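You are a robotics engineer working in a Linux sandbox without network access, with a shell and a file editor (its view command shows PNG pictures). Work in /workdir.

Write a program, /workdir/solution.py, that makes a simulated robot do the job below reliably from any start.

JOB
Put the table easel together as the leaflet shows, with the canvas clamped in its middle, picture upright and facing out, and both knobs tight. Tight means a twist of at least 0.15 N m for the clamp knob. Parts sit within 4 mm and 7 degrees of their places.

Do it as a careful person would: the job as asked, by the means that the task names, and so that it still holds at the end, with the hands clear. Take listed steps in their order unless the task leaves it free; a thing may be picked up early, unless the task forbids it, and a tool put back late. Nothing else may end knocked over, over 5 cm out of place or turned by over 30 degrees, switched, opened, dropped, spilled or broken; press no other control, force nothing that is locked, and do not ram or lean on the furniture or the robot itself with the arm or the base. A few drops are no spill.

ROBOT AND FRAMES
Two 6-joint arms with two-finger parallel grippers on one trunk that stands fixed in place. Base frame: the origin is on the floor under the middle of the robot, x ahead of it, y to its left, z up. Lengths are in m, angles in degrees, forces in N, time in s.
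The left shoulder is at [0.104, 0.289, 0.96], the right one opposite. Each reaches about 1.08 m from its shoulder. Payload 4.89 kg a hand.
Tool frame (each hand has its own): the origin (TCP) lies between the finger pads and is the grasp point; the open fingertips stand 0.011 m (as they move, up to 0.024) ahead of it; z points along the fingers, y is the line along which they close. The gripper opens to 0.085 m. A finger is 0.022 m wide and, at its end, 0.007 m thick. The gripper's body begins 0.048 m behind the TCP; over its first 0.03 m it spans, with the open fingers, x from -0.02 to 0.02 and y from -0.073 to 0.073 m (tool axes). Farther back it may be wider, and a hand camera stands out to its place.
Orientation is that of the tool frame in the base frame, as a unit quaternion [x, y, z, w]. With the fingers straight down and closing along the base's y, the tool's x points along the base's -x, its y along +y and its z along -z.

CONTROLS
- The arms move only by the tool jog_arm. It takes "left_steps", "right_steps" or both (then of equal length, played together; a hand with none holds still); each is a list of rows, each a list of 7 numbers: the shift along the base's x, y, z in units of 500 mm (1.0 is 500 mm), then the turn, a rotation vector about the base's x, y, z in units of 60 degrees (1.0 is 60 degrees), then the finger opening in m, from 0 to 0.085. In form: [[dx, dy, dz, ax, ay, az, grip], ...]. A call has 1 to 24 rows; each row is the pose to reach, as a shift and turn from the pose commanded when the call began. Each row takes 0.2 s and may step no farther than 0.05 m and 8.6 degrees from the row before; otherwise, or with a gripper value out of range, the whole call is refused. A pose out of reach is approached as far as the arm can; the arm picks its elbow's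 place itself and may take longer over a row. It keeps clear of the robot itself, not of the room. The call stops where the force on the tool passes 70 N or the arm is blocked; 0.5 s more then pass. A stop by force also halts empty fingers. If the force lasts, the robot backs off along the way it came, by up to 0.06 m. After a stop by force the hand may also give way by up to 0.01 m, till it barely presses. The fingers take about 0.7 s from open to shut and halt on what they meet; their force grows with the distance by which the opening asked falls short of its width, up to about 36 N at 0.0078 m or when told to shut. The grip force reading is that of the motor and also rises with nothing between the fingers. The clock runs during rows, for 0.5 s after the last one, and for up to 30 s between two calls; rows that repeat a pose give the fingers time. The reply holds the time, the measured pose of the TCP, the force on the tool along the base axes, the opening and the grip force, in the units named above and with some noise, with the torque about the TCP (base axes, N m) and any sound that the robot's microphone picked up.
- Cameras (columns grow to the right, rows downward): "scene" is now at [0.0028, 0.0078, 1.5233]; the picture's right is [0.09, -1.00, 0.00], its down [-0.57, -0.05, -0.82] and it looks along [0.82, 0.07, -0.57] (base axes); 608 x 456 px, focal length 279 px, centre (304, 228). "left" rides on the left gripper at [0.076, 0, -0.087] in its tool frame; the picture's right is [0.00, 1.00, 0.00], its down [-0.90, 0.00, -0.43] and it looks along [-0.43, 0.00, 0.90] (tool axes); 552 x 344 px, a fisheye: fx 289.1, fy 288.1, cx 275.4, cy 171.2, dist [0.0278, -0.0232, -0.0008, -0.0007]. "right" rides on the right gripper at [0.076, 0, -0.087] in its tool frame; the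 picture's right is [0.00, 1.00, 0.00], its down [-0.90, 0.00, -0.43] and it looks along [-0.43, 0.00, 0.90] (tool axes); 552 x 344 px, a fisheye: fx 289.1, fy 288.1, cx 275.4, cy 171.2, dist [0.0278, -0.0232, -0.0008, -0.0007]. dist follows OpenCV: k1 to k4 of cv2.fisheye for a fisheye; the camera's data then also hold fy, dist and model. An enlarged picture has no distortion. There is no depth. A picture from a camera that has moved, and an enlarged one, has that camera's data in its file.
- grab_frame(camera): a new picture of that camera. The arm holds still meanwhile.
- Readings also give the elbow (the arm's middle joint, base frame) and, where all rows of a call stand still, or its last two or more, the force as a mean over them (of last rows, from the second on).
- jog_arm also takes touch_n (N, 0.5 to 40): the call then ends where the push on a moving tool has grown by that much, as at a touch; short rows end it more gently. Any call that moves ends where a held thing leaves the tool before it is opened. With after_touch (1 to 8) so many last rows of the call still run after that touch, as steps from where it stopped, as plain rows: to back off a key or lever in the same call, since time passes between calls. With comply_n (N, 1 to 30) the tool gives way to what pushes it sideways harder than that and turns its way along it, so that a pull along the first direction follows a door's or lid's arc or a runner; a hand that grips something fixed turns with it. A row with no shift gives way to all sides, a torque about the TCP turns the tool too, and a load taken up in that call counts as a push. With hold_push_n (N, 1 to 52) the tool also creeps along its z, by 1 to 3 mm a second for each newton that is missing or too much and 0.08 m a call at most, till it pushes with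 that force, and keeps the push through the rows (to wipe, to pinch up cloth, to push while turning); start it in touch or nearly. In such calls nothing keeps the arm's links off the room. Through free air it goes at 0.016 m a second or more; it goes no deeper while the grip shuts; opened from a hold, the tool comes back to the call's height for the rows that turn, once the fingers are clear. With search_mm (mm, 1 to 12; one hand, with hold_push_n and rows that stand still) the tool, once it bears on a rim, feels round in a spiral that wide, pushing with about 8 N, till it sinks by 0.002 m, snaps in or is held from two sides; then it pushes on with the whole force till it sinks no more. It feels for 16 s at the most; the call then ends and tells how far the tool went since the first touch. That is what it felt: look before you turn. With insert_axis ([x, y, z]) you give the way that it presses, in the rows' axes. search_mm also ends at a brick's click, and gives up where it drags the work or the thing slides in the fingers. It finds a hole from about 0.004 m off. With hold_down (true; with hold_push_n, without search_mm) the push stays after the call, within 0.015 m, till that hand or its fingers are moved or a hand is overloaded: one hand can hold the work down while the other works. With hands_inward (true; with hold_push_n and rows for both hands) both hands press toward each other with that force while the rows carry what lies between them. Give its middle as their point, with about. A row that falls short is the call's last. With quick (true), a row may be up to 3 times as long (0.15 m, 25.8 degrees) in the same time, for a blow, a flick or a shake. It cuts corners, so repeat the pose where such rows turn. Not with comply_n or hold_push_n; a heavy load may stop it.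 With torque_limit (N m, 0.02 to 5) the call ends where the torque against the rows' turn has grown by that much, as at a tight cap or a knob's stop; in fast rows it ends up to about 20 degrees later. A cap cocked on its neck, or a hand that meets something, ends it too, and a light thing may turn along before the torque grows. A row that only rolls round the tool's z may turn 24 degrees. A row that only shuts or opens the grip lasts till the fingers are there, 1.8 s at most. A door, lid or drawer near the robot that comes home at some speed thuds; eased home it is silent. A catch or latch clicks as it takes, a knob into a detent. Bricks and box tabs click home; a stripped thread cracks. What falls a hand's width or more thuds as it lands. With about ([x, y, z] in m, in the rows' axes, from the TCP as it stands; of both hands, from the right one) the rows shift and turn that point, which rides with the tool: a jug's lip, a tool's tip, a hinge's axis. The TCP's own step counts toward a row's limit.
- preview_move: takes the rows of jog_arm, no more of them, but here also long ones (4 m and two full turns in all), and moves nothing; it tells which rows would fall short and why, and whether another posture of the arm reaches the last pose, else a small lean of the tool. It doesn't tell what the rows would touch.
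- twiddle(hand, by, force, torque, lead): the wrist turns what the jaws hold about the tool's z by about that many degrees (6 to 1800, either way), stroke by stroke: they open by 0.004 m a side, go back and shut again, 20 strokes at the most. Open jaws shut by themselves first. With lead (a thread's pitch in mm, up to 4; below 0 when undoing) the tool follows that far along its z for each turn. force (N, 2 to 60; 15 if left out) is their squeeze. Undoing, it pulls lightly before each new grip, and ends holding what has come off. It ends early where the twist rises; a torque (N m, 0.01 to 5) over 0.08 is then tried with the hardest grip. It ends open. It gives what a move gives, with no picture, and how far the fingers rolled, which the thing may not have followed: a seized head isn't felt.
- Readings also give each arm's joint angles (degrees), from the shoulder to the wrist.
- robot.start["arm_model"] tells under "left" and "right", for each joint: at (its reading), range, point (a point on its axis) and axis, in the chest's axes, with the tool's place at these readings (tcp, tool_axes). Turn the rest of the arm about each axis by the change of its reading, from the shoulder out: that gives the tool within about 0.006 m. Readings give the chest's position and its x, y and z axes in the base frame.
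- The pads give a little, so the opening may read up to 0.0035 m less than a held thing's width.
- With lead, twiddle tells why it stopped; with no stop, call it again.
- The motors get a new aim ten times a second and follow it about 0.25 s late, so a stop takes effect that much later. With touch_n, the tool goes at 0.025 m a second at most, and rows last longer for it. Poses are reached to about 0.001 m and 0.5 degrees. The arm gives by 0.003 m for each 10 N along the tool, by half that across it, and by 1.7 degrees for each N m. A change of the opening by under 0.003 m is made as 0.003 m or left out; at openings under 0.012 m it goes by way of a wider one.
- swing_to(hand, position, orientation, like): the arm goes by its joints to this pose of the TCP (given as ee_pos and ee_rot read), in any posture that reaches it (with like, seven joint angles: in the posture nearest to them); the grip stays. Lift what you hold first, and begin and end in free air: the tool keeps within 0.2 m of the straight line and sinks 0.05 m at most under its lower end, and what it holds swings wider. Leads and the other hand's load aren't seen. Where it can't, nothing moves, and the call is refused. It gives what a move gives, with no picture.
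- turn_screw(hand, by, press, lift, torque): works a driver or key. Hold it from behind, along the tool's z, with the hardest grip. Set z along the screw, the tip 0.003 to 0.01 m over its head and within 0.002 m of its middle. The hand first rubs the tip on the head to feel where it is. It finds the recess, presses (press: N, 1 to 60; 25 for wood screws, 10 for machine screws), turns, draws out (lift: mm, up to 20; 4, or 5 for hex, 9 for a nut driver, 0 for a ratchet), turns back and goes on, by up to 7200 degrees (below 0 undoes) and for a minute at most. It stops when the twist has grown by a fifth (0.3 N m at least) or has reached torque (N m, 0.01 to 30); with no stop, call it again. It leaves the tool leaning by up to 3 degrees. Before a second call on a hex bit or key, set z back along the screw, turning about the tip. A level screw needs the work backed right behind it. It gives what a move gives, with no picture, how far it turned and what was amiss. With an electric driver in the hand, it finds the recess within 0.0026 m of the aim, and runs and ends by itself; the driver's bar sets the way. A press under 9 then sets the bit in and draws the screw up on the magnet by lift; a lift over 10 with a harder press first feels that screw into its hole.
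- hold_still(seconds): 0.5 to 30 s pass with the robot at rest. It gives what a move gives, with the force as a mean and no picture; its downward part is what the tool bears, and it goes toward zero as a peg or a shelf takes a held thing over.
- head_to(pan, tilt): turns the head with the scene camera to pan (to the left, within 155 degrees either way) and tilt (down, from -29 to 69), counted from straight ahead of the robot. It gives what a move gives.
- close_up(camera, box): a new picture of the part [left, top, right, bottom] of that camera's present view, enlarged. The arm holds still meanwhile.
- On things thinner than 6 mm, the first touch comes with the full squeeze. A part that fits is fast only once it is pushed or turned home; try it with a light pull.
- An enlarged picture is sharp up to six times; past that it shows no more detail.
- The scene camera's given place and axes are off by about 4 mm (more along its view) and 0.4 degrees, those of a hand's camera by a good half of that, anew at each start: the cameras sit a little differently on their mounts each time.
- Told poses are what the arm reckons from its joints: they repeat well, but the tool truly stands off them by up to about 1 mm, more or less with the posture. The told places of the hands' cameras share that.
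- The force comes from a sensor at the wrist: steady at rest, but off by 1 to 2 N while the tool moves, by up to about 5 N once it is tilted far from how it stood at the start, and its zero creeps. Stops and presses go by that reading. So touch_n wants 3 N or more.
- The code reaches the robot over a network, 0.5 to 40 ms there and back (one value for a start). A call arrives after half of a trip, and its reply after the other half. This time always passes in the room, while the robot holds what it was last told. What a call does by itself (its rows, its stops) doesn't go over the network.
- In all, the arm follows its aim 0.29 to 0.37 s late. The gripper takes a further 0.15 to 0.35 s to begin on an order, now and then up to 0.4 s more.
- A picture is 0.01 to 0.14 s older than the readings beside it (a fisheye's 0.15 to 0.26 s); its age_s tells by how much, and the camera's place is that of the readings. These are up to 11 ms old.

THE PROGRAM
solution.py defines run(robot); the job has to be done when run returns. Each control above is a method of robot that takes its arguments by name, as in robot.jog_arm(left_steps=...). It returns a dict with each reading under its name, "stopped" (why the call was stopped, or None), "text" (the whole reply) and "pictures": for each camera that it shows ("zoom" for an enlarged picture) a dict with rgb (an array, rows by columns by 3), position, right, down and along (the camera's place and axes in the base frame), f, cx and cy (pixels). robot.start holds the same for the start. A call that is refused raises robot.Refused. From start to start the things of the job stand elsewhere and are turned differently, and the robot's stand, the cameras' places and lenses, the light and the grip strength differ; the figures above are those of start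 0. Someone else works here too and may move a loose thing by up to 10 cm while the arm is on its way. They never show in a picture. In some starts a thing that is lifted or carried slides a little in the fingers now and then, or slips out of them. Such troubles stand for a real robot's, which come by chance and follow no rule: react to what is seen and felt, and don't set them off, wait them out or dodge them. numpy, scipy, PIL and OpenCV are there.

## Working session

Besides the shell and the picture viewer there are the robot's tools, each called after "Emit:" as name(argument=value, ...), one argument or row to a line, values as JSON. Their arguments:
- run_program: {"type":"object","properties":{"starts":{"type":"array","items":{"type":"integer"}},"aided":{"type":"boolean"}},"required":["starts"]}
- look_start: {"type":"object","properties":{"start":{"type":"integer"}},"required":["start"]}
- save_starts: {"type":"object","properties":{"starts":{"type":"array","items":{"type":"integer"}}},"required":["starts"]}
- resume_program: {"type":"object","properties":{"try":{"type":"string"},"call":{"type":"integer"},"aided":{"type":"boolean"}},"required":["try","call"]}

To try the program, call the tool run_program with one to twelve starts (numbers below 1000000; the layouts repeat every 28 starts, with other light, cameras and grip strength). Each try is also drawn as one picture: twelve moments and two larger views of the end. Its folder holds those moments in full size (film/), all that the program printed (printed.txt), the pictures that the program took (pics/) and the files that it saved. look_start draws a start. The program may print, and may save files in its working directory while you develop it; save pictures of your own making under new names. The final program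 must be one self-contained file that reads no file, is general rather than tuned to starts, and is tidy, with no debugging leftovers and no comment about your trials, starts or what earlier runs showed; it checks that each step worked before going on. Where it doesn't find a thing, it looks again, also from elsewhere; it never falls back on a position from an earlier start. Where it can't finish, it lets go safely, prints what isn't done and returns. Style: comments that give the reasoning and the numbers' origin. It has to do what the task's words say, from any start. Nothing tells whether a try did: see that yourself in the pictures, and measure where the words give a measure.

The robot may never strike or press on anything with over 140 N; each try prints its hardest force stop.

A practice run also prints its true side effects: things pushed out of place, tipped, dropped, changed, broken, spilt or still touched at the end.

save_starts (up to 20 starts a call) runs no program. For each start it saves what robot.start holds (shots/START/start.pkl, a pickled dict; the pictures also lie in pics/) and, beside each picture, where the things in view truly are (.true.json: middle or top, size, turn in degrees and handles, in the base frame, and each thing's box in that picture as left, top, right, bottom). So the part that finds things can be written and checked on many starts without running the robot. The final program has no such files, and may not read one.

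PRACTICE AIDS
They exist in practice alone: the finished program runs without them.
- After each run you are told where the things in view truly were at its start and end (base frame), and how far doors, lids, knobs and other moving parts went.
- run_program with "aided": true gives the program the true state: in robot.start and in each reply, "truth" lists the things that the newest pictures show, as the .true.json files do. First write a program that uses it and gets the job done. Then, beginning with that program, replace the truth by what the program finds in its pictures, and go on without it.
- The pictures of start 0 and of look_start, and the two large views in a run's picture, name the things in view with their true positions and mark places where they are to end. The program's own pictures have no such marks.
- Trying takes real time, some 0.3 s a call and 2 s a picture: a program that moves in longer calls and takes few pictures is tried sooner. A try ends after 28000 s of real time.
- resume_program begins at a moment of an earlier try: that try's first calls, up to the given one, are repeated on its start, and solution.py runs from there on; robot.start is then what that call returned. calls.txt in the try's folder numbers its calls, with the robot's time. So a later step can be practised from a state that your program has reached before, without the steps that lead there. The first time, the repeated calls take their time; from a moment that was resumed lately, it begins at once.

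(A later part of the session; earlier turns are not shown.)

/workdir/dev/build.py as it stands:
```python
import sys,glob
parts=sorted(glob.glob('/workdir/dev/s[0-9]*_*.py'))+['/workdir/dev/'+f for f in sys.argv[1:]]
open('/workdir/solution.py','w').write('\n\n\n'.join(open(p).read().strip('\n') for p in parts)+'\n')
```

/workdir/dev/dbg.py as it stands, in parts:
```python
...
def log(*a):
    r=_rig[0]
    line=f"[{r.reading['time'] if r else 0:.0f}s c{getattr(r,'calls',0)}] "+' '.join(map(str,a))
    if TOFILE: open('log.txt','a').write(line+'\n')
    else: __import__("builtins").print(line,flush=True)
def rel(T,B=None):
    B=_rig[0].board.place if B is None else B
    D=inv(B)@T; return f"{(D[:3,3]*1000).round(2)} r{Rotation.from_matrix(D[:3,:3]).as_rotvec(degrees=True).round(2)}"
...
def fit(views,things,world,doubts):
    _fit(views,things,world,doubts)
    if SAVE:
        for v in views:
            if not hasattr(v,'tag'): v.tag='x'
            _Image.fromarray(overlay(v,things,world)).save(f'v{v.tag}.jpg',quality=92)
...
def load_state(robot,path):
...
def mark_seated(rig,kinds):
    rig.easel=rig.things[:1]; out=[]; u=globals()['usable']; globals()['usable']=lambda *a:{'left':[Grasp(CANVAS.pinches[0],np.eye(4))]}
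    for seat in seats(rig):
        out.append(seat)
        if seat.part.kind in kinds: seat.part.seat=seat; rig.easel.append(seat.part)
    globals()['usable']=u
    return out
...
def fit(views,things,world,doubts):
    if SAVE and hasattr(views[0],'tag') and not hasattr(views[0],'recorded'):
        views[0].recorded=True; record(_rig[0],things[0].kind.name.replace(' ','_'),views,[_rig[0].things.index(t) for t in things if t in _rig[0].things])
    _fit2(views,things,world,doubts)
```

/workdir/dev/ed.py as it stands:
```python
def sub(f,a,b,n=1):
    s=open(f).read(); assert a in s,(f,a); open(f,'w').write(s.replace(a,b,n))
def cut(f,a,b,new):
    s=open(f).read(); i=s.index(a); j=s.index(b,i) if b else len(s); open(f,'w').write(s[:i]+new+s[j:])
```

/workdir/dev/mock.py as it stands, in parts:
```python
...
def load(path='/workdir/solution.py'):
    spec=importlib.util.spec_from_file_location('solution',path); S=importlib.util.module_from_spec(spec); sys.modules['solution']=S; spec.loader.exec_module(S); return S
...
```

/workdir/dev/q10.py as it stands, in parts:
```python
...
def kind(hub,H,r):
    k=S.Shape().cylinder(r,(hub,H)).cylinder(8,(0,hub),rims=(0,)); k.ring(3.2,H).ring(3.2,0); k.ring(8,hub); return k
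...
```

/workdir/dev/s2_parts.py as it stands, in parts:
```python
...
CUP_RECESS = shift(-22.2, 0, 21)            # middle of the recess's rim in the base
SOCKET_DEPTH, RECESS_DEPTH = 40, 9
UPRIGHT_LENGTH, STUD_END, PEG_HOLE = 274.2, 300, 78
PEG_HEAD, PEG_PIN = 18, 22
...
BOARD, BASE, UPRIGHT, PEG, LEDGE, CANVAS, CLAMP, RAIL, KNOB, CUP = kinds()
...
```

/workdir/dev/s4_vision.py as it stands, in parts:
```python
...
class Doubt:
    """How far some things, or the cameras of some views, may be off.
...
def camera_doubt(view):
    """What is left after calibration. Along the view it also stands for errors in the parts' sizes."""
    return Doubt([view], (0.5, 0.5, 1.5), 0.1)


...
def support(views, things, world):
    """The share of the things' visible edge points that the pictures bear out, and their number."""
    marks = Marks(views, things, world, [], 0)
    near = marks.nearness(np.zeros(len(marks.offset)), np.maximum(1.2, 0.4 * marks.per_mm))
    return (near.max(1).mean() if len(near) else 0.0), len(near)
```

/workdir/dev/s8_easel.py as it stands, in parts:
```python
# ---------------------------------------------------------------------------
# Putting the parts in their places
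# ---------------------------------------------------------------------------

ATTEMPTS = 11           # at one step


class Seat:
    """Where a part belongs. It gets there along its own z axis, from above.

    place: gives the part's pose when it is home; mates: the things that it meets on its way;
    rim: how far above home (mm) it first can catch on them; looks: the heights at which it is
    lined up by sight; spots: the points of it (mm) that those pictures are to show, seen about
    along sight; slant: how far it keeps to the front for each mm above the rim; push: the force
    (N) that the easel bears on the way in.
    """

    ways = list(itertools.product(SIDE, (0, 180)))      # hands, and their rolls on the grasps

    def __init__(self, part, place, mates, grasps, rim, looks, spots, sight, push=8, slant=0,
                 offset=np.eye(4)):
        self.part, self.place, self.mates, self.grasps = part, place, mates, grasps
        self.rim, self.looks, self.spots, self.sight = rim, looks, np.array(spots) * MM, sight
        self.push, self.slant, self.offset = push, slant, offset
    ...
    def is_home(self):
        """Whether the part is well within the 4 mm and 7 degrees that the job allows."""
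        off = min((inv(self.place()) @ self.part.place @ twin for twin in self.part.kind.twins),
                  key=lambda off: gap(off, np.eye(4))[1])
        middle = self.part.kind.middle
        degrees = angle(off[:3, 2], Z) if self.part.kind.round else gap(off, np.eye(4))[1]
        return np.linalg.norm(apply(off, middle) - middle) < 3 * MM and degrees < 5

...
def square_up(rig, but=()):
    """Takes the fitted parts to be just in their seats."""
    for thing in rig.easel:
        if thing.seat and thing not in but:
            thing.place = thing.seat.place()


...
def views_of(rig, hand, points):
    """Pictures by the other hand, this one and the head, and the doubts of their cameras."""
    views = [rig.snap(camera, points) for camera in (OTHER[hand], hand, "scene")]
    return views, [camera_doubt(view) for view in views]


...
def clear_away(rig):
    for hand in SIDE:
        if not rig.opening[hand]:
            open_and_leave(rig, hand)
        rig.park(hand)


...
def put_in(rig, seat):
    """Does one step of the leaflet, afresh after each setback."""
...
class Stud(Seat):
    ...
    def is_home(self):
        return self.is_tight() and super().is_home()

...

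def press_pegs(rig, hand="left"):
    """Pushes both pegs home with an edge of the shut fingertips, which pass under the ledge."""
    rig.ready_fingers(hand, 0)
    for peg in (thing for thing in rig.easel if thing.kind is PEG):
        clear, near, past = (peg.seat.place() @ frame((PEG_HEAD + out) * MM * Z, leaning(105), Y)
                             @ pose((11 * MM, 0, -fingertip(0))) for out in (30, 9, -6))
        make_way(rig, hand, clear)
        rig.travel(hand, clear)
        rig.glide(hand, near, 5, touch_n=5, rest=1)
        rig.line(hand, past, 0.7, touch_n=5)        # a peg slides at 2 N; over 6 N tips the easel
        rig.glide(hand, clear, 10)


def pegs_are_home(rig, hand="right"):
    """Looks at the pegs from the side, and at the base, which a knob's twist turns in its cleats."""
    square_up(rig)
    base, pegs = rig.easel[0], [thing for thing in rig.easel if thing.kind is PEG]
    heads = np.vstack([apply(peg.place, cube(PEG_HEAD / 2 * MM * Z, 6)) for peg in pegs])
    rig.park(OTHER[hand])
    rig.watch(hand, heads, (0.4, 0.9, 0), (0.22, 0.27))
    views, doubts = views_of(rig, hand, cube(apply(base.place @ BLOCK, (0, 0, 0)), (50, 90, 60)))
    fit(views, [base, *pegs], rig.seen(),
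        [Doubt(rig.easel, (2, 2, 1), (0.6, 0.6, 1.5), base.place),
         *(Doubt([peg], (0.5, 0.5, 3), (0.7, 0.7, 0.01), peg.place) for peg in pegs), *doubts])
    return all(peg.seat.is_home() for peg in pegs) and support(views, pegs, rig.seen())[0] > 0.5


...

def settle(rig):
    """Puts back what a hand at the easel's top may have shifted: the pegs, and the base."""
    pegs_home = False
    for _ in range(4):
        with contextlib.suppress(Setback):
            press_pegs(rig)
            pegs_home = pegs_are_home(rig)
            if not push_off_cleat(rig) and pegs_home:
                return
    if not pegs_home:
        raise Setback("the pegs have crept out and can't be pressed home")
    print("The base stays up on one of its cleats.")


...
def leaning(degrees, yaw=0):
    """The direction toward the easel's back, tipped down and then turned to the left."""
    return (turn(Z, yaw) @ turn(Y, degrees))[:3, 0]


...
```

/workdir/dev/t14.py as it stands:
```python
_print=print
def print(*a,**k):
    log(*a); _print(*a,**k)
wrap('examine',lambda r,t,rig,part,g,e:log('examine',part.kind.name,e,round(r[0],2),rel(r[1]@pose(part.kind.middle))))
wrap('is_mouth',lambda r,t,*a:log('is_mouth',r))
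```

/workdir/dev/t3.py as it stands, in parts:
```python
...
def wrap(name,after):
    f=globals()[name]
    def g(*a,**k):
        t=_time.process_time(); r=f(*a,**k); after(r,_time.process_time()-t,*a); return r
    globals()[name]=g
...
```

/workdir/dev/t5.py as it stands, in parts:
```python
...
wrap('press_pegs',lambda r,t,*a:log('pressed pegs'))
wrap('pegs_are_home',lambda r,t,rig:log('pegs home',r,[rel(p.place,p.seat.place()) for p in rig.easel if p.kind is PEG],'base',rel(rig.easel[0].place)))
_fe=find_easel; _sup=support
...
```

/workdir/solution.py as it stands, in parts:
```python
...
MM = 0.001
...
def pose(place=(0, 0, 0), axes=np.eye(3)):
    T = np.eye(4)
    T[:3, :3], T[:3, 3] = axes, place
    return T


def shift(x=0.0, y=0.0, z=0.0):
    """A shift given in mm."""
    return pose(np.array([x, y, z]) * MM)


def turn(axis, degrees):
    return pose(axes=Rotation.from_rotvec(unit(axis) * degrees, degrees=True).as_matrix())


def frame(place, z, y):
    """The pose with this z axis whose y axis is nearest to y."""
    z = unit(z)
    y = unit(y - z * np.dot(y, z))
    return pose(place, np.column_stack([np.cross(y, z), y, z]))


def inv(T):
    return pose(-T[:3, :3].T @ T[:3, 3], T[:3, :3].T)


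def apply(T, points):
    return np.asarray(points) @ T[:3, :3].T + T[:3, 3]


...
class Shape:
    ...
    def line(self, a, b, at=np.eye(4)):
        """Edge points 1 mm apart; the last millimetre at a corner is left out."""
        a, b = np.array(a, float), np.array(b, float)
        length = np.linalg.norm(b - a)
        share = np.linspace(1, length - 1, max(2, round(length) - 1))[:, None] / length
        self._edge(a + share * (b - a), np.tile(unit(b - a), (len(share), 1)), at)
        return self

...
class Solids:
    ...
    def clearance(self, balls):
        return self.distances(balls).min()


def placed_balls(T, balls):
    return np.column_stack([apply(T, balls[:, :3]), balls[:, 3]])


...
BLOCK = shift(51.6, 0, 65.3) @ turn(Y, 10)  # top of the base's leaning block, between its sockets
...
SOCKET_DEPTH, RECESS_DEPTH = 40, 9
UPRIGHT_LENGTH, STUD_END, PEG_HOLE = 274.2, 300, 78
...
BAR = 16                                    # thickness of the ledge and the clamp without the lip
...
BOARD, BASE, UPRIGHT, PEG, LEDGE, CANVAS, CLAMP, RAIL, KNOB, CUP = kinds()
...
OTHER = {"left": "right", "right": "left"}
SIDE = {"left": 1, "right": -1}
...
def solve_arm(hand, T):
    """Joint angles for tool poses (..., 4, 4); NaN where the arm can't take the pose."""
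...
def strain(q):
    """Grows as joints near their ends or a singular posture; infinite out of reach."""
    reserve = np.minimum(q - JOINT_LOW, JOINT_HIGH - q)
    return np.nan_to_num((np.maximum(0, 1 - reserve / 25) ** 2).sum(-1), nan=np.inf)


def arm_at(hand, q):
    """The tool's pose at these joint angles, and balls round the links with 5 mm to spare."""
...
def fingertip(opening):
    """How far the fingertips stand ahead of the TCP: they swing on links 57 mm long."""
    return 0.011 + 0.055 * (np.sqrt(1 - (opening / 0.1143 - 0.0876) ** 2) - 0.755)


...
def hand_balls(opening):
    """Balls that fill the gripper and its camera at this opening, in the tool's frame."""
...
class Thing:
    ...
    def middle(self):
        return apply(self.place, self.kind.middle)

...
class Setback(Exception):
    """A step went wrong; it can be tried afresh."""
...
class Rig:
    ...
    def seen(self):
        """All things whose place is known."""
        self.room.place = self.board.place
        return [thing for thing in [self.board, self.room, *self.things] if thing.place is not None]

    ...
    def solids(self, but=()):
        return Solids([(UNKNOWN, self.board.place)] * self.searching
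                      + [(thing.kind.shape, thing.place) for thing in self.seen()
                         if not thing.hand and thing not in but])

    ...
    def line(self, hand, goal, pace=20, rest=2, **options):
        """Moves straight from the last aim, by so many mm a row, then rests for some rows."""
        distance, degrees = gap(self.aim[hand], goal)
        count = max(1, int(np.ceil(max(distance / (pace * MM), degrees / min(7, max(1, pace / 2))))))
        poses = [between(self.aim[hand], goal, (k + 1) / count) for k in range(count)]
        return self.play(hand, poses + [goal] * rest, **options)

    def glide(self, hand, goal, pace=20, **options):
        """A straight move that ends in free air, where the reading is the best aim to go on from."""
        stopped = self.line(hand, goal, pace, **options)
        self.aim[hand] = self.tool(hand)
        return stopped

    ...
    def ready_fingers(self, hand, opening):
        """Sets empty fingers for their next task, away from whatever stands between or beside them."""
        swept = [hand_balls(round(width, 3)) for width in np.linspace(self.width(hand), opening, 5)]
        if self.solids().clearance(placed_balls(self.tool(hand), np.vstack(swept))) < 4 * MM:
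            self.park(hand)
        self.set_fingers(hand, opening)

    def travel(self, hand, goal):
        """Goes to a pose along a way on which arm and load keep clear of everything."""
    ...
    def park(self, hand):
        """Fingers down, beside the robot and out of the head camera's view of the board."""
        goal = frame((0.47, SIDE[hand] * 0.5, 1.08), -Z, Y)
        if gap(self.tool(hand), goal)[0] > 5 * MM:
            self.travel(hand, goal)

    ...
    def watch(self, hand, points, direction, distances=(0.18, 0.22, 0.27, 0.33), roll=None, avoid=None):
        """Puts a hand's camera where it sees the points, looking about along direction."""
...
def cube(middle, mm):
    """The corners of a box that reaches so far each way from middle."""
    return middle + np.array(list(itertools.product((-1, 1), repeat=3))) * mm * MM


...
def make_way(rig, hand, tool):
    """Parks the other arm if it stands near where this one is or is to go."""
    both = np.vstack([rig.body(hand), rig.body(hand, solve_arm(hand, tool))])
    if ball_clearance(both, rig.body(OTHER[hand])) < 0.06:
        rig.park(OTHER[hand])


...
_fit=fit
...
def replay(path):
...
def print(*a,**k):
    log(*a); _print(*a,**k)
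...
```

Emit:
resume_program(
  try="039_start2016",
  call=916,
  aided=true,
)

```text
start 2016: the program ran to its end; ended at 2019 s after 39 calls; force stops 0; side effects: none; picture: runs/041_start2016/film.png
truly, at the start (base frame, m): easel upright middle [0.785, 0.406, 0.757], turned -90.0 degrees; ledge peg middle [0.665, 0.251, 0.768], turned -90.0 degrees; easel upright middle [0.785, 0.346, 0.757], turned -90.0 degrees; ledge peg middle [0.665, 0.151, 0.768], turned -90.0 degrees; easel ledge middle [0.755, 0.477, 0.753], turned 0.0 degrees; painted canvas middle [0.895, -0.079, 0.807], turned -90.0 degrees; canvas clamp middle [0.754, -0.134, 0.753], turned -106.0 degrees; easel top rail middle [0.755, 0.566, 0.748], turned 0.0 degrees; rinsing cup middle [0.737, 0.008, 0.763], turned -155.0 degrees; clamp knob middle [0.637, -0.103, 0.75], turned 14.0 degrees; clamp knob middle [0.966, -0.073, 0.738], turned 163.0 degrees; easel base middle [0.822, 0.201, 0.776], turned -90.0 degrees; easel parts board middle [0.785, 0.201, 0.75], turned -90.0 degrees; manikin hand middle [0.755, -0.284, 0.764], turned -90.0 degrees
truly, at the end (base frame, m): easel upright middle [0.857, 0.258, 0.916], turned -90.0 degrees; ledge peg middle [0.838, 0.258, 0.845], turned 86.0 degrees; easel upright middle [0.856, 0.149, 0.916], turned -90.0 degrees; ledge peg middle [0.838, 0.149, 0.845], turned 86.0 degrees; easel ledge middle [0.839, 0.204, 0.864], turned -90.0 degrees; painted canvas middle [0.844, 0.2, 0.933], turned -90.0 degrees; canvas clamp middle [0.864, 0.204, 1.0], turned -90.0 degrees; easel top rail middle [0.881, 0.204, 1.044], turned -90.0 degrees; rinsing cup middle [0.735, 0.012, 0.763], turned -155.0 degrees; clamp knob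 middle [0.883, 0.149, 1.058], turned -14.0 degrees; clamp knob middle [0.883, 0.258, 1.058], turned 90.0 degrees; manikin waist middle [0.673, -0.379, 0.751], turned -90.0 degrees; manikin upper arm middle [0.755, -0.414, 0.776], turned -90.0 degrees; manikin upper arm middle [0.755, -0.644, 0.776], turned -90.0 degrees
```

```bash
cd /workdir/runs/041_start2016; cat log.txt | cut -c1-250; ls pics
```

```text
[1956s c922] pegs home True ['[-0.08  0.31 -0.51] r[-0.7  -0.33 -0.01]', '[ 0.08 -0.13 -0.91] r[ 0.16 -0.15  0.  ]'] base [-0.68 -4.2   1.21] r[-1.16  0.06  0.54]
[1976s c930]   push [  45.31 -107.91   21.44] r[-100.87 -100.93  -41.82] [ 0.2 -0.1 -0.1]
[1978s c931]   push [  45.1  -106.22   21.54] r[-100.87 -100.93  -41.82] [0.3 0.3 0.2]
[1980s c932]   push [  45.6  -104.11   21.54] r[-100.87 -100.93  -41.82] [ 0.1 -0.1 -0.1]
[1981s c933]   push [  45.4  -102.11   21.34] r[-100.87 -100.93  -41.82] [0.  0.3 0. ]
[1983s c934]   push [  45.3  -100.81   21.55] r[-100.87 -100.93  -41.82] [ 0.3 -1.   0.3]
[1984s c935]   push [  45.31 -100.87   21.49] r[-101.06 -100.97  -41.68] [-0.6 -5.   1.8]
[1986s c936]   push [ 45.81 -99.97  22.19] r[-101.06 -100.97  -41.68] [-1.2 -7.2  2.1]
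[1988s c937]   push [ 45.5  -97.97  22.79] r[-101.06 -100.97  -41.68] [-0.4 -7.   2.4]
[1989s c938]   push [ 45.7  -96.27  22.8 ] r[-101.06 -100.97  -41.68] [-1.1 -7.6  3.3]
[1991s c940]   push [ 45.5  -93.87  22.9 ] r[-101.06 -100.97  -41.68] [-1.3 -8.3  3. ]
[1993s c941]   push [ 45.47 -92.79  22.88] r[-101.09 -100.99  -41.54] [-3.9 -9.6  3.8]
[1994s c942]   push [ 44.92 -89.46  21.91] r[-100.92 -100.97  -41.53] [-3.4 -6.9  2.8]
[1996s c943] push_off_cleat True
[2007s c951] pegs home True ['[-0.28  0.58 -0.27] r[ 0.17 -0.46  0.  ]', '[-0.34 -0.02 -0.71] r[ 0.15 -0.24  0.  ]'] base [-1.06  2.25 -0.21] r[0.08 0.09 0.06]
1009_zoom.json
1009_zoom.png
1010_zoom.json
1010_zoom.png
1011_zoom.json
1011_zoom.png
976_zoom.json
976_zoom.png
980_zoom.json
980_zoom.png
981_zoom.json
981_zoom.png
982_zoom.json
982_zoom.png
999_zoom.json
999_zoom.png
```

```bash
cd /workdir/dev; cat > /tmp/c.py <<'E'
import sys,glob,time,json,builtins,re
sys.path.insert(0,'/workdir')
import solution as S
from solution import *
S.SAVE=False
for d in sorted(glob.glob('/workdir/runs/039_*'))+glob.glob('/workdir/runs/041_*'):
  o=[]
  for f in sorted(glob.glob(d+'/r*_base.pkl')):
    rig,views,ex=replay(f)
    if [rig.things[i].kind.name for i in ex]!=['base','peg','peg']: continue
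    base=rig.things[0]; canvas=rig.things[6]; easel=[t for t in rig.things[:8]]+[t for t in rig.things if t.kind is CLAMP]
    pegs=rig.things[3:5]
    home=base.place@BLOCK@shift(-15.3,0,-SOCKET_DEPTH+PEG_HOLE+7+BAR)
    c0=inv(home)@canvas.place
    S._fit(views,[base,*pegs,canvas],rig.seen(),[Doubt(easel,(2,2,1),(.6,.6,1.5),base.place),*(Doubt([peg], (0.5, 0.5, 3), (0.7, 0.7, 0.01), peg.place) for peg in pegs),Doubt([canvas],(0.7,3,0.5),0.3,canvas.place),*[camera_doubt(v) for v in views]])
    home=base.place@BLOCK@shift(-15.3,0,-SOCKET_DEPTH+PEG_HOLE+7+BAR)
    o.append((((inv(home)@canvas.place)[:3,3]*1000).round(1).tolist(),np.round(support(views,[canvas],rig.seen()),2).tolist(),float(round((inv(rig.board.place)@base.place)[1,3]*1000,1))))
  builtins.print(d[-13:],o)
E
PYTHONPATH=.:$PYTHONPATH python3 /tmp/c.py; sed -n '/^class Doubt/,/^def support/p' s4_vision.py
```

```text
039_start2016 [([1.6, 1.3, -0.0], [0.74, 183.0], 0.2), ([1.7, 1.3, -0.0], [0.75, 193.0], -0.0), ([1.6, -2.0, -0.1], [0.78, 152.0], -4.4)]
039_start2018 [([1.2, 1.7, -0.0], [0.73, 172.0], 0.3), ([1.4, 2.3, -0.0], [0.77, 185.0], 0.5), ([1.8, 2.2, -0.0], [0.78, 184.0], 0.8)]
039_start3036 [([1.1, 2.0, 0.0], [0.77, 143.0], -1.1), ([1.2, 1.7, -0.0], [0.79, 167.0], -0.7), ([2.0, 3.4, -0.0], [0.8, 182.0], -0.8)]
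039_start3039 [([1.0, 1.0, -0.0], [0.77, 197.0], -0.2), ([1.6, 1.3, 0.0], [0.71, 156.0], 0.3), ([1.5, 2.2, 0.0], [0.78, 227.0], 0.5)]
039_start3040 [([0.7, 0.3, -0.0], [0.66, 185.0], 1.1), ([1.5, 0.2, 0.0], [0.67, 189.0], 1.4), ([1.5, 0.3, -0.0], [0.72, 207.0], 1.3)]
039_start3041 [([0.6, 0.7, -0.1], [0.72, 231.0], 0.7), ([1.2, 1.2, -0.0], [0.73, 239.0], 0.9), ([1.7, 1.5, 0.0], [0.73, 237.0], 0.0)]
039_start3042 [([1.3, 1.3, -0.0], [0.84, 197.0], -0.1), ([1.7, 2.1, 0.0], [0.78, 166.0], 1.1), ([1.7, 2.1, 0.0], [0.77, 178.0], 1.5)]
039_start3043 [([1.5, 1.1, -0.0], [0.75, 162.0], 0.0), ([1.5, 1.4, 0.0], [0.78, 181.0], -0.1), ([1.5, 1.4, 0.0], [0.79, 234.0], 1.4)]
039_start3045 []
039_start3046 [([1.7, 1.8, 0.0], [0.79, 192.0], -0.7), ([1.7, 1.3, 0.0], [0.68, 175.0], 1.1), ([1.4, 0.4, 0.0], [0.7, 177.0], 0.9)]
039_start3047 [([1.6, 0.3, -0.1], [0.75, 192.0], 1.0), ([1.5, 0.9, -0.0], [0.77, 181.0], 1.2), ([1.8, 0.8, -0.0], [0.73, 193.0], 1.4)]
039_start3050 [([1.0, 0.3, -0.0], [0.78, 177.0], 1.7), ([1.1, 1.2, -0.0], [0.71, 144.0], 1.6), ([1.1, 1.8, -0.0], [0.78, 155.0], 1.9)]
041_start2016 [([1.4, -2.2, -0.1], [0.78, 168.0], -4.2), ([1.5, -2.4, -0.0], [0.69, 139.0], 2.3)]
class Doubt:
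    """How far some things, or the cameras of some views, may be off.

    mm and degrees are standard deviations along and about the axes of `about`
    (for cameras: their own). The fit finds step, in units of these.
    """

    def __init__(self, members, mm, degrees, about=None):
        self.members = members
        self.sigma = np.r_[np.ones(3) * mm * MM, np.ones(3) * np.radians(degrees)]
        self.step = np.zeros(6)
        self.slight = np.median(mm) <= 0.5 and np.max(degrees) <= 0.3      # needs no search
        self.of_camera = isinstance(members[0], View)
        if not self.of_camera:
            about = pose(members[0].middle()) if about is None else about
            self.about = frame(about[:3, 3], about[:3, 2], about[:3, 1])    # rid of rounding errors

    def motion(self):
        return twist(self.step * self.sigma)

    def narrow(self, mm, degrees):
        """Takes on a smaller size, so that the next fit hands the motion on to other doubts."""
        sigma = np.r_[np.ones(3) * mm * MM, np.ones(3) * np.radians(degrees)]
        self.step, self.sigma = self.step * self.sigma / sigma, sigma

    def advance(self, step):
        before = inv(self.motion())
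        self.step = self.step + step
        for member in self.members:
            if self.of_camera:
                member.place = member.place @ before @ self.motion()
            else:
                member.place = self.about @ self.motion() @ before @ inv(self.about) @ member.place

    def effect(self, view, thing, points, slopes):
        """Pixels by which a unit step moves the thing's edge points across their edges."""
        if (view if self.of_camera else thing) not in self.members:
            return np.zeros((len(points), 6))
        about, sign = (view.place, -1) if self.of_camera else (self.about, 1)
        slopes = slopes @ about[:3, :3]
        return sign * np.hstack([slopes, np.cross(apply(inv(about), points), slopes)]) * self.sigma


def camera_doubt(view):
    """What is left after calibration. Along the view it also stands for errors in the parts' sizes."""
    return Doubt([view], (0.5, 0.5, 1.5), 0.1)


class Marks:
    """For the visible edge points of things: the picture's edges that lie across from them."""

    PER_POINT = 4

    def __init__(self, views, things, world, doubts, spread):
        found = [self.of(view, thing, world, doubts, spread) for view in views for thing in things]
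        found = [columns for columns in found if columns]
        empty = [np.zeros((0, n)) for n in (6 * len(doubts), self.PER_POINT, self.PER_POINT, 1)]
        self.effect, self.offset, self.weight, self.per_mm = map(np.vstack, zip(empty, *found))
        # Which points belong together, being of one thing in one view.
        self.group = np.repeat(np.arange(len(found)), [len(columns[0]) for columns in found])

    def of(self, view, thing, world, doubts, spread):
        points, tangents = thing.edges(view.place[:3, 3])
        pixels, depth = view.project(points)
        run = view.project(points + tangents * MM)[0] - pixels
        length = np.linalg.norm(run, axis=1)
        # About one point for each 5 px of edge.
        keep = np.diff(np.cumsum(np.minimum(length / 5, 1)) // 1, prepend=0) > 0
        keep[keep] = view.shows(points[keep], world)
        if not keep.any():
            return None
        points, pixels, depth, run = points[keep], pixels[keep], depth[keep], unit(run[keep])
        across = run[:, ::-1] * (1, -1)
        slopes = np.column_stack([across * view.focal, -((pixels - view.centre) * across).sum(1)])
        slopes = slopes / depth[:, None] @ view.place[:3, :3].T
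        effect = np.hstack([doubt.effect(view, thing, points, slopes) for doubt in doubts]
                           + [np.zeros((len(points), 0))])

        reach = np.clip(spread * np.linalg.norm(effect, axis=1), 0, 60)[:, None] + 5
        offsets = np.arange(-int(reach.max()) - 2, int(reach.max()) + 3.0)
        line = pixels[:, None] + offsets[:, None] * across[:, None]
        tones = sum(view.sample(view.tones, line + aside * run[:, None]) for aside in (-2, 0, 2)) / 3
        change = np.linalg.norm(tones[:, 2:] - tones[:, :-2], axis=2)
        before, at, after = change[:, :-2], change[:, 1:-1], change[:, 2:]
        # Peaks of the change, placed between pixels by a parabola. The faint halo
        # that sharpening leaves beside a strong edge is no edge of its own.
        offset = offsets[2:-2] + 0.5 * (before - after) / np.minimum(before - 2 * at + after, -1e-6)
        nearby = cv2.dilate(at, np.ones((1, 7), np.uint8))
        peak = (at >= before) & (at > after) & (at > 0.3 * nearby) & (np.abs(offsets[2:-2]) <= reach)
        weight = np.where(peak, at ** 2 / (at ** 2 + (3 * view.grain) ** 2), 0)
        best = np.argsort(-weight * np.sqrt(at) / (1 + (offset / reach) ** 2), 1)[:, :self.PER_POINT]
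        return (effect, np.take_along_axis(offset, best, 1), np.take_along_axis(weight, best, 1),
                (view.focal * MM / depth)[:, None])

    def nearness(self, moves, blur):
        """How well each edge point, moved by so many pixels, meets each of its marks."""
        return self.weight * np.exp(-0.5 * ((self.offset - moves[..., None]) / blur) ** 2)

    def refine(self, step, so_far, blur):
        """One round of least squares on the nearest marks, held back by the doubts' sizes."""
        near = self.nearness(self.effect @ step, blur)
        target = np.take_along_axis(self.offset, near.argmax(1)[:, None], 1)[:, 0]
        # Neighbouring points share their errors, so each counts as if it were 1.5 px unsure.
        weighted = self.effect * near.max(1)[:, None] / 1.5 ** 2
        return np.linalg.solve(weighted.T @ self.effect + np.eye(len(step)),
                               weighted.T @ target - so_far)

    def search(self, so_far, start, anew):
        """The step that fits best, among many that are drawn round start.

        Only the points picked by anew are matched afresh; the steps are drawn as widely
        as the doubts and the other points' matches allow.
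        """
        kept = self.effect * (self.nearness(self.effect @ start, 1.5).max(1) * ~anew)[:, None] / 1.5 ** 2
        spread = np.linalg.cholesky(np.linalg.inv(kept.T @ self.effect + np.eye(len(start))))
        freedom = self.effect[anew] @ spread
        blur = max(2.0, 0.2 * np.median(np.linalg.norm(freedom, axis=1)))
        # A false match is mostly far off in one or two ways and right in the others.
        ways = np.linalg.svd(freedom, full_matrices=False)[2][:6] @ spread.T
        size = 1200, len(ways)
        steps = start + RANDOM.normal(size=size) * 2.2 * RANDOM.random(size) ** 2 @ ways
        steps[0] = start
        some = np.flatnonzero(anew)[::1 + anew.sum() // 300]
        moves = steps @ self.effect[some].T
        scores = (self.weight[some] / (1 + ((self.offset[some] - moves[..., None]) / blur) ** 2)).max(2)
        scores, results = scores.sum(1), [start]
        for _ in range(12 if anew.all() else 6):
            step = steps[scores.argmax()]
            scores[np.abs(moves - moves[scores.argmax()]).max(1) < 2 * blur] = 0    # much the same step
            for width in np.geomspace(1.5 * blur, 1.2, 8):
                step = self.refine(step, so_far, np.where(anew, width, min(width, 1.5))[:, None])
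            results.append(step)
        return max(results, key=lambda step: self.nearness(self.effect @ step, 1.2).max(1).sum()
                   - 0.5 * ((step + so_far) ** 2).sum())


def fit(views, things, world, doubts):
    """Moves the doubts' members until the things' edges lie on the pictures' edges.

    The doubts are first searched one by one, in their order, then refined together.
    A camera is searched on the things whose own search isn't still to come.
    """
    loose = [thing for doubt in doubts if not doubt.of_camera and not doubt.slight
             for thing in doubt.members]
    for doubt in doubts:
        if doubt.slight:
            continue
        if doubt.of_camera:
            marks = Marks(doubt.members, [t for t in things if t not in loose], world, [doubt], 3)
        else:
            marks = Marks(views, doubt.members, world, [doubt], 3)
            loose = [thing for thing in loose if thing not in doubt.members]
        if len(marks.effect) >= 10:
            doubt.advance(marks.search(doubt.step, np.zeros(6), marks.group >= 0))
    refine(views, things, world, doubts)
    for enough in (0.85, 0.7, 0.7) if len(views) > 1 else ():
        if reconsider(views, things, world, doubts, enough):
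            refine(views, things, world, doubts)


def reconsider(views, things, world, doubts, enough):
    """Undoes false matches: what fits a view less than enough is matched afresh, the rest staying.

    False matches can prop each other up, so that is done for all at once and for each alone.
    Tells whether anything was moved.
    """
    marks = Marks(views, things, world, doubts, 2)
    so_far = np.concatenate([doubt.step for doubt in doubts])
    step = 0 * so_far
    near = marks.nearness(marks.effect @ step, 1.5).max(1)
    poor = [group for group in np.unique(marks.group) if near[marks.group == group].mean() < enough]
    for groups in [poor, *poor] if len(poor) > 1 else poor:
        step = marks.search(so_far, step, np.isin(marks.group, groups))
    for doubt, part in zip(doubts, step.reshape(-1, 6)):
        doubt.advance(part)
    return step.any()


def refine(views, things, world, doubts):
    for blurs in ((4, 3, 2.5, 2), (2, 1.5, 1.2, 1, 1)):
        marks = Marks(views, things, world, doubts, 0.3)
        so_far = np.concatenate([doubt.step for doubt in doubts])
        step = 0 * so_far
        for blur in blurs:
            step = marks.refine(step, so_far, blur)
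        for doubt, part in zip(doubts, step.reshape(-1, 6)):
            doubt.advance(part)


def support(views, things, world):
```

```bash
cd /workdir/runs; ls 039_start3036/pics | sed 's/^[0-9]*//' | sort | uniq -c; cat 039_start3036/pics/$(ls 039_start3036/pics | grep json | tail -1) | head -c 600; echo; ls 038_start2030; grep -n "DONE clamp" -B45 039_start3036/log.txt | cut -c1-260 | grep -A16 "usable canvas"; cat /tmp/last.py
```

```text
      1 _left.json
      1 _left.png
      1 _right.json
      1 _right.png
      2 _scene.json
      2 _scene.png
    149 _zoom.json
    149 _zoom.png
{"position": [-0.0027, 0.0147, 1.5126], "right": [0.1744, -0.9847, 0.0], "down": [-0.6583, -0.1166, -0.7437], "along": [0.7323, 0.1297, -0.6685], "f": 1862.5, "cx": 331.0, "cy": 810.0, "age_s": 0.039}
calls.txt
film
film.png
pics
printed.txt
solution.py
130-[634s c272] == usable canvas {'left': [], 'right': []} 0.1s
131-[634s c272] == usable canvas {'left': [], 'right': [1.45, 1.45]} 0.1s
132-[634s c272] == usable canvas {'left': [0.24, 0.24, 0.33, 0.33, 0.39, 0.39, 0.4, 0.4], 'right': [0.76, 0.76, 0.94, 0.94, 1.07, 1.07]} 0.1s
133-[634s c272] == usable canvas {'left': [0.14, 0.14, 0.23, 0.23, 0.27, 0.27, 0.31, 0.31], 'right': [0.71, 0.71, 0.9, 0.9, 0.92, 0.92, 0.94, 0.94]} 0.1s
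134-[634s c272] pick ('right', np.float64(0.016), '[ -0.   -66.46  87.56] r[-100.84 -100.84  -41.77]', array([-0.03, -0.38,  0.92]), 'skew', 4, 'passes', 1) 11.2s
135-[661s c277] see_lying [ 110.15 -279.08   -1.18] r[0.35 0.   0.17]
136-[667s c280] take True right 0.016 34.4 [-0.16 -0.   -0.25] r[0.  0.2 0. ]
137-[678s c287] see_held 0.87 [(0.76, 224.0), (0.99, 197.0)] grasp [  0.37 -66.82  84.88] r[-100.73 -100.47  -42.06]
138-[686s c290] take True left 0.016 34.7 [0.26 0.   0.33] r[ 0.   -0.24  0.  ]
139-[690s c292] handed to left [ -18.16 -277.11   87.08] r[  8.52 -36.04  39.5 ]
140-[710s c300]   carry [-15.53   0.65  20.95] r[  0.05 -10.03   0.02] F[ 0.41  1.2  -1.86] T[-0.12  0.02 -0.  ]
141-[718s c306] see_held 0.85 [(0.85, 153.0), (0.94, 97.0), (0.81, 219.0)] grasp [ 0.64 95.31 75.2 ] r[ 94.44  93.68 -49.75]
142-[718s c306]   joint [-15.87  -0.05  19.98] r[ -0.15 -10.86   0.59] F[ 0.97  0.8  -1.96] T[-0.1   0.06 -0.07] ['[ -0.03 -55.17 -40.  ] r[0.14 0.54 1.07]', '[ -0.33  55.46 -40.  ] r[ 0.32  0.67 -0.11]']
143-[723s c307]   carry [-16.26  -0.63  21.36] r[-0.17 -9.93  0.1 ] F[ 0.74  0.7  -1.8 ] T[-0.08  0.04 -0.06]
144-[725s c308]   carry [-1.54 -0.44 11.19] r[-0.17 -9.93  0.1 ] F[ 0.42  1.3  -1.25] T[-0.07  0.04 -0.01]
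145-[728s c309]   slide [ 0.11 -0.57  3.46] r[-0.17 -9.93  0.1 ] F[ 0.94  0.8  -1.25] T[-0.02  0.09 -0.05]
146-[728s c310] STOP jog_arm stopped in row 10 (left hand): the force on the tool changed by as much as was asked; the commanded pose now lies on the row's line, as far along as the tool go
147-[731s c310]   slide [0.11 0.07 0.19] r[-0.29 -9.82  0.12] F[0.39 1.41 1.08] T[-0.05  0.09 -0.04]
148-[735s c315] DONE canvas cpu 26
149-[735s c315] saved state5.pkl
import glob,json,sys,numpy as np
from PIL import Image, ImageDraw
run=sys.argv[1]; ims=[]
for d in sorted(glob.glob(f'/workdir/runs/{run}_*')):
    im=Image.open(sorted(glob.glob(d+'/film/*.png'))[-1]).convert('RGB')
    a=np.asarray(im).astype(int); w=im.width
    m=(a[...,0]>a[...,1]*1.8)&(a[...,0]>a[...,2]*2.2)&(a[...,0]>70); m[:,:int(w*.4)]=0; m[:,int(w*.65):]=0; m[int(im.height*.55):]=0
    ys,xs=np.nonzero(m); x,y=np.median(xs),np.median(ys); s=w/608
    im=im.crop((int(x-45*s),int(y-55*s),int(x+45*s),int(y+60*s))).resize((270,345),Image.LANCZOS); ImageDraw.Draw(im).text((3,3),d.split('start')[-1],fill=(255,255,0)); ims.append(im)
W=Image.new('RGB',(270*5,345*((len(ims)+4)//5)))
for k,im in enumerate(ims): W.paste(im,(k%5*270,k//5*345))
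W.save('/workdir/pics/ends.png')
```

```bash
cd /workdir/dev; cat > /tmp/c.py <<'E'
import sys,glob,time,json,builtins,re
sys.path.insert(0,'/workdir')
import solution as S
from solution import *
S.SAVE=False
for d in sorted(glob.glob('/workdir/runs/039_*'))+glob.glob('/workdir/runs/04[01]_*'):
  o=[]
  for f in sorted(glob.glob(d+'/r*_base.pkl')):
    rig,views,ex=replay(f)
    if [rig.things[i].kind.name for i in ex]!=['base','peg','peg']: continue
    base=rig.things[0]; canvas=rig.things[6]; ledge=rig.things[5]; easel=[t for t in rig.things[:8]]+[t for t in rig.things if t.kind is CLAMP]
    pegs=rig.things[3:5]; ups=rig.things[1:3]
    S._fit(views,[base,*pegs,*ups,ledge,canvas],rig.seen(),[Doubt(easel,(2,2,1),(.6,.6,1.5),base.place),Doubt(easel[1:],0.2,(0.45,0.45,0.1),base.place@BLOCK@shift(z=-20)),*(Doubt([peg], (0.5, 0.5, 3), (0.7, 0.7, 0.01), peg.place) for peg in pegs),Doubt([ledge],(1,1,.5),.5,ledge.place),Doubt([canvas],(1,3,0.5),0.5,canvas.place),*[camera_doubt(v) for v in views]])
    home=base.place@BLOCK@shift(-15.3,0,-SOCKET_DEPTH+PEG_HOLE+7+BAR)
    y=lambda p:round(float(apply(inv(home),p)[1]*1000),1)
    o.append((y(canvas.middle()),y(ledge.middle()),y((ups[0].middle()+ups[1].middle())/2)))
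  builtins.print(d[-13:],o)
E
PYTHONPATH=.:$PYTHONPATH python3 /tmp/c.py
```

```text
039_start2016 [(1.1, 0.5, 0.4), (1.2, 0.6, 0.5), (-2.1, 0.8, 0.6)]
039_start2018 [(1.3, 0.2, 0.3), (2.1, 0.8, 0.4), (2.0, 0.8, 0.6)]
039_start3036 [(2.4, 0.7, 0.2), (2.0, 0.4, 0.0), (3.3, 0.8, 0.6)]
039_start3039 [(0.8, -0.4, 0.3), (1.2, 0.2, 0.3), (2.1, 0.6, 0.6)]
039_start3040 [(0.4, 0.8, 0.2), (0.2, 0.6, 0.5), (0.1, 0.4, 0.3)]
039_start3041 [(0.6, -0.0, 0.3), (1.5, 0.3, 0.4), (1.9, 0.7, 0.3)]
039_start3042 [(1.2, -0.4, -0.1), (1.9, 0.3, 0.3), (2.2, 0.4, 0.2)]
039_start3043 [(0.7, -0.4, 0.0), (1.2, -0.2, 0.4), (1.3, -0.2, 0.3)]
039_start3045 []
039_start3046 [(1.5, 0.7, 0.5), (1.3, 0.7, 0.6), (0.5, 0.5, 0.5)]
039_start3047 [(0.1, 0.2, 0.4), (0.7, 0.6, 0.7), (1.1, 1.0, 0.7)]
039_start3050 [(0.2, -0.4, -0.1), (1.0, 0.5, -0.1), (1.5, 0.7, 0.2)]
041_start2016 [(-2.3, 0.6, 0.4), (-2.5, 0.5, -0.0)]
040_start2016 [(-2.3, 0.5, 0.4), (-2.2, 0.6, 0.5), (-2.1, 0.6, -0.1), (-2.0, 0.8, 0.7)]
```

```bash
cd /workdir/dev; cat > /tmp/e.py <<'E'
from ed import *
f='s8_easel.py'
cut(f,"def pegs_are_home(","# ---------------------------------------------------------------------------\n# The job",
'''def inspect(rig, hand="right"):
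    """Looks at the easel from the side and from the front. Tells whether the pegs are home, how
    many mm the canvas is left of the ledge's middle, and which edge of the base is raised, if any.
    """
    square_up(rig)
    (base,), pegs, (ledge,), (canvas,) = ([thing for thing in rig.easel if thing.kind is kind]
                                          for kind in (BASE, PEG, LEDGE, CANVAS))
    heads = np.vstack([apply(peg.place, cube(PEG_HEAD / 2 * MM * Z, 6)) for peg in pegs])
    rig.park(OTHER[hand])
    rig.watch(hand, heads, (0.4, 0.9, 0), (0.22, 0.27))
    views, doubts = views_of(rig, hand, cube(apply(base.place @ BLOCK, (0, 0, 0.02)), (50, 105, 80)))
    fit(views, [base, *pegs, ledge, canvas], rig.seen(),
        [Doubt(rig.easel, (2, 2, 1), (0.6, 0.6, 1.5), base.place),
         *(Doubt([peg], (0.5, 0.5, 3), (0.7, 0.7, 0.01), peg.place) for peg in pegs),
         Doubt([ledge], (1, 1, 0.5), 0.5), Doubt([canvas], (1, 3, 0.5), 0.5), *doubts])
    pegs_home = all(peg.seat.is_home() for peg in pegs) and support(views, pegs, rig.seen())[0] > 0.5
    aside = (inv(ledge.place) @ canvas.place)[1, 3] / MM
    board = rig.board.place
    raised = max(BASE_EDGES, key=lambda edge: (base.place @ edge)[2, 3])
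    if (base.place @ raised - board @ raised)[2, 3] < 1.8 * MM:         # heights are seen to 0.7 mm
        spot = apply(inv(board), base.place[:3, 3]) * (1, 1, 0)
        base.place, raised = frame(apply(board, spot), board[:3, 2], base.place[:3, 1]), None
    square_up(rig)
    return pegs_home, aside, raised


def push_off_cleat(rig, edge):
    """The flat ends of the shut fingers meet the base's raised edge aslant, and push it in and down."""
    hand = "left" if edge[1, 3] > 0 else "right"
    # Arm and fingers give by some 5 mm under that push, so they aim past the edge's place.
    clear, near, past = (rig.board.place @ edge @ frame(-out * MM * X, leaning(45), -Y)
                         @ pose((-lift * MM, 0, -fingertip(0)))
                         for out, lift in ((35, -15), (15, 0), (-6, 0)))
    nudge(rig, hand, clear, near, past, 15)         # the base slides at about 9 N
    rig.easel[0].place = rig.board.place
    square_up(rig)


def centre_canvas(rig, side, hand="left"):
    """An edge of the shut fingertips slides the canvas along the ledge, from its left (1) or right."""
    seat = next(thing.seat for thing in rig.easel if thing.kind is CANVAS)
    clear, near, home = (seat.place() @ frame(np.array((ahead, side * (80 + out), 40)) * MM,
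                                              leaning(0, -15 * side), side * Z)
                         @ pose((11 * MM, 0, -fingertip(0)))
                         for ahead, out in ((-40, 20), (0, 12), (0, 0)))
    nudge(rig, hand, clear, near, home, 4)          # over 4 N tips the easel


def settle(rig):
    """Puts back what a hand at the easel's top may have shifted. Returns what stays amiss."""
    pegs_home, amiss = False, None
    for _ in range(5):
        with contextlib.suppress(Setback):
            press_pegs(rig)
            pegs_home, aside, raised = inspect(rig)
            if raised is not None:
                amiss = "the base rides on a cleat"
                push_off_cleat(rig, raised)
            elif abs(aside) > 2:                    # half of what the job allows
                amiss = "the canvas isn't quite in the middle"
                centre_canvas(rig, np.sign(aside))
            elif pegs_home:
                return None
    if not pegs_home:
        raise Setback("the pegs have crept out and can't be pressed home")
    return amiss


''')
cut(f,"def press_pegs(","def inspect(",
'''# ---------------------------------------------------------------------------
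# Putting right what has shifted while a hand was at work on the easel
# ---------------------------------------------------------------------------

def nudge(rig, hand, clear, near, end, force):
    """Brings the shut fingers from a clear pose near to a thing, pushes toward end, and goes back."""
    rig.ready_fingers(hand, 0)
    make_way(rig, hand, clear)
    rig.travel(hand, clear)
    rig.glide(hand, near, 5, touch_n=5, rest=1)
    rig.line(hand, end, 0.7, touch_n=force)
    rig.glide(hand, clear, 10)


def press_pegs(rig, hand="left"):
    """Pushes both pegs home with an edge of the shut fingertips, which pass under the ledge."""
    for peg in (thing for thing in rig.easel if thing.kind is PEG):
        clear, near, past = (peg.seat.place() @ frame((PEG_HEAD + out) * MM * Z, leaning(105), Y)
                             @ pose((11 * MM, 0, -fingertip(0))) for out in (30, 9, -6))
        nudge(rig, hand, clear, near, past, 5)      # a peg slides at 2 N; over 6 N tips the easel


''')
sub(f,'''                settle(rig)
        print("The easel is put together, and both knobs are tight.")
''','''                amiss = settle(rig)
        print("The easel is put together and both knobs are tight" + (f", but {amiss}." if amiss else "."))
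''')
sub('s2_parts.py',"SOCKET_DEPTH, RECESS_DEPTH = 40, 9\n",
'''BASE_EDGES = [shift(x, y, 21) @ turn(Z, yaw)    # the base's top edge by each cleat, x pointing inward
              for x, y, yaw in ((-52, 0, 0), (45, -95, 90), (45, 95, -90), (125, 0, 180))]
SOCKET_DEPTH, RECESS_DEPTH = 40, 9
''')
s=open('t5.py').read(); print([l for l in s.split('\n') if 'pegs_are' in l])
for t in ('t3.py','t5.py','t14.py'):
    s=open(t).read()
    s='\n'.join("wrap('inspect',lambda r,t,rig:log('inspect',r[0],round(r[1],1),r[2] is not None and r[2][:3,3],'base',rel(rig.easel[0].place)))\nwrap('centre_canvas',lambda r,t,*a:log('centred canvas'))\nwrap('push_off_cleat',lambda r,t,*a:log('pushed off cleat'))" if l.startswith("wrap('pegs_are_home'") else l for l in s.split('\n'))
    open(t,'w').write(s)
E
PYTHONPATH=. python3 /tmp/e.py; python3 build.py dbg.py; cat > /tmp/c.py <<'E'
import sys,glob,time,json,builtins
sys.path.insert(0,'/workdir')
import solution as S
from solution import *
S.SAVE=False
rig,views,ex=replay('/workdir/runs/039_start2016/r150_base.pkl'); rig.searching=False
B0=rig.board.place.copy(); P0=[t.place for t in rig.things]
for side,hand,yaw,lean in itertools.product((-1,1),SIDE,(15,),(0,10)):
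  o=[]
  for bx,by in ((.785,.201),(.785,.101),(.885,.101),(.885,.201),(.835,.151)):
    D=pose((bx-B0[0,3],by-B0[1,3],0)); rig.board.place=board=D@B0
    for t,p in zip(rig.things,P0): t.place=D@p
    w=[]; c=rig.things[6]
    sol=rig.solids(but=[c])
    for ahead,out in ((-40,20),(0,12),(0,0)):
        T=c.place@frame(np.array((ahead,side*(80+out),40))*MM,leaning(lean,-yaw*side),side*Z)@pose((11*MM,0,-fingertip(0)))
        q=solve_arm(hand,T)
        if np.isnan(q).any(): w.append((99,-99,-99,0)); continue
        hb=placed_balls(T,hand_balls(0))
        w.append((round(float(strain(q)),2),round(float(sol.clearance(hb))*1000,1),round(float(sol.clearance(arm_at(hand,q)[1]))*1000),round(float(rig.solids().clearance(hb))*1000,1)))
    w=np.array(w); o.append((float(w[:,0].max()),float(w[:,1].min()),float(w[:,2].min()),float(w[-1,3])))
  builtins.print(side,hand,yaw,lean,o)
E
PYTHONPATH=.:$PYTHONPATH python3 /tmp/c.py; python3 -c "
import json;L=json.load(open('layouts.json'));print(type(L), str(L)[:600])"
```

```text
["wrap('pegs_are_home',lambda r,t,rig:log('pegs home',r,[rel(p.place,p.seat.place()) for p in rig.easel if p.kind is PEG],'base',rel(rig.easel[0].place)))"]
-1 left 15 0 [(0.0, 16.8, 20.0, 0.3), (0.01, 16.8, 18.0, 0.3), (0.03, 16.8, 19.0, 0.3), (0.0, 16.8, 22.0, 0.3), (0.0, 16.8, 19.0, 0.3)]
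-1 left 15 10 [(0.0, 16.1, 72.0, 0.0), (0.0, 16.1, 72.0, 0.0), (0.0, 16.1, 72.0, 0.0), (0.0, 16.1, 73.0, 0.0), (0.0, 16.1, 72.0, 0.0)]
-1 right 15 0 [(0.0, 16.8, 44.0, 0.3), (0.0, 16.8, 43.0, 0.3), (0.0, 16.8, 44.0, 0.3), (0.01, 16.8, 43.0, 0.3), (0.0, 16.8, 43.0, 0.3)]
-1 right 15 10 [(0.0, 16.1, 93.0, 0.0), (0.0, 16.1, 93.0, 0.0), (0.0, 16.1, 93.0, 0.0), (0.0, 16.1, 93.0, 0.0), (0.0, 16.1, 93.0, 0.0)]
1 left 15 0 [(0.16, 16.8, 59.0, 0.3), (0.12, 16.8, 54.0, 0.3), (0.0, 16.8, 54.0, 0.3), (0.0, 16.8, 59.0, 0.3), (0.02, 16.8, 59.0, 0.3)]
1 left 15 10 [(0.0, 16.1, 110.0, 0.0), (0.0, 16.1, 102.0, 0.0), (0.0, 16.1, 102.0, 0.0), (0.0, 16.1, 109.0, 0.0), (0.0, 16.1, 107.0, 0.0)]
1 right 15 0 [(99.0, -99.0, -99.0, 0.0), (99.0, -99.0, -99.0, 0.0), (99.0, -99.0, -99.0, 0.0), (99.0, -99.0, -99.0, 0.0), (99.0, -99.0, -99.0, 0.0)]
1 right 15 10 [(99.0, -99.0, -99.0, 0.0), (1.25, 16.1, 77.0, 0.0), (99.0, -99.0, -99.0, 0.0), (99.0, -99.0, -99.0, 0.0), (99.0, -99.0, -99.0, 0.0)]
<class 'dict'> {'0': {'board': [0.785, 0.201], 'loose': [['canvas clamp', [0.754, -0.134, 0.753], -106.0, 0], ['rinsing cup', [0.737, 0.008, 0.763], -155.0, 0], ['clamp knob', [0.637, -0.103, 0.75], 14.0, 0]]}, '1': {'board': [0.835, 0.151], 'loose': [['canvas clamp', [0.812, -0.073, 0.75], -106.0, 9], ['clamp knob', [0.682, -0.003, 0.75], -21.0, 0], ['clamp knob', [0.713, -0.23, 0.75], -108.0, 0]]}, '2': {'board': [0.785, 0.201], 'loose': [['canvas clamp', [0.769, -0.083, 0.75], -90.0, 9], ['rinsing cup', [0.835, -0.055, 0.763], -163.0, 0], ['clamp knob', [0.695, 0.051, 0.75], 75.0, 0]]}, '3': {'board': [0.
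```

```bash
cd /workdir/dev; sed -i 's/leaning(0, -15 \* side), side \* Z)/leaning(10, -15 * side), side * Z)/' s8_easel.py
grep "saved state9" ../runs/039_start3036/log.txt
cat > t15.py <<'E'
def run(robot):
    rig=load_state(robot,'/workdir/runs/039_start2016/state9.pkl')
    ss=mark_seated(rig,(UPRIGHT,PEG,LEDGE,CANVAS,CLAMP,RAIL,KNOB))
    print(settle(rig))
    put_in(rig,ss[-1]); clear_away(rig)
E
python3 build.py dbg.py t3.py t5.py t14.py t15.py; python3 -c "import ast;ast.parse(open('/workdir/solution.py').read())"
```

```text
[2018s c938] saved state9.pkl
```

Emit:
resume_program(
  try="039_start2016",
  call=916,
  aided=true,
)

```text
start 2016: the program ran to its end; ended at 2215 s after 116 calls; force stops 0; side effects: none; picture: runs/042_start2016/film.png
truly, at the start (base frame, m): easel upright middle [0.785, 0.406, 0.757], turned -90.0 degrees; ledge peg middle [0.665, 0.251, 0.768], turned -90.0 degrees; easel upright middle [0.785, 0.346, 0.757], turned -90.0 degrees; ledge peg middle [0.665, 0.151, 0.768], turned -90.0 degrees; easel ledge middle [0.755, 0.477, 0.753], turned 0.0 degrees; painted canvas middle [0.895, -0.079, 0.807], turned -90.0 degrees; canvas clamp middle [0.754, -0.134, 0.753], turned -106.0 degrees; easel top rail middle [0.755, 0.566, 0.748], turned 0.0 degrees; rinsing cup middle [0.737, 0.008, 0.763], turned -155.0 degrees; clamp knob middle [0.637, -0.103, 0.75], turned 14.0 degrees; clamp knob middle [0.966, -0.073, 0.738], turned 163.0 degrees; easel base middle [0.822, 0.201, 0.776], turned -90.0 degrees; easel parts board middle [0.785, 0.201, 0.75], turned -90.0 degrees; manikin hand middle [0.755, -0.284, 0.764], turned -90.0 degrees
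truly, at the end (base frame, m): easel upright middle [0.857, 0.258, 0.916], turned -90.0 degrees; ledge peg middle [0.839, 0.258, 0.845], turned 86.0 degrees; easel upright middle [0.856, 0.149, 0.916], turned -90.0 degrees; ledge peg middle [0.838, 0.149, 0.845], turned 85.0 degrees; easel ledge middle [0.839, 0.204, 0.864], turned -90.0 degrees; painted canvas middle [0.845, 0.203, 0.934], turned -90.0 degrees; canvas clamp middle [0.864, 0.203, 1.001], turned -90.0 degrees; easel top rail middle [0.882, 0.204, 1.044], turned -90.0 degrees; rinsing cup middle [0.763, 0.204, 0.774], turned 40.0 degrees; clamp knob middle [0.883, 0.149, 1.058], turned -14.0 degrees; clamp knob middle [0.883, 0.258, 1.058], turned 90.0 degrees; manikin waist middle [0.673, -0.379, 0.751], turned -90.0 degrees; manikin upper arm middle [0.755, -0.414, 0.776], turned -90.0 degrees; manikin upper arm middle [0.755, -0.644, 0.776], turned -90.0 degrees
None
```

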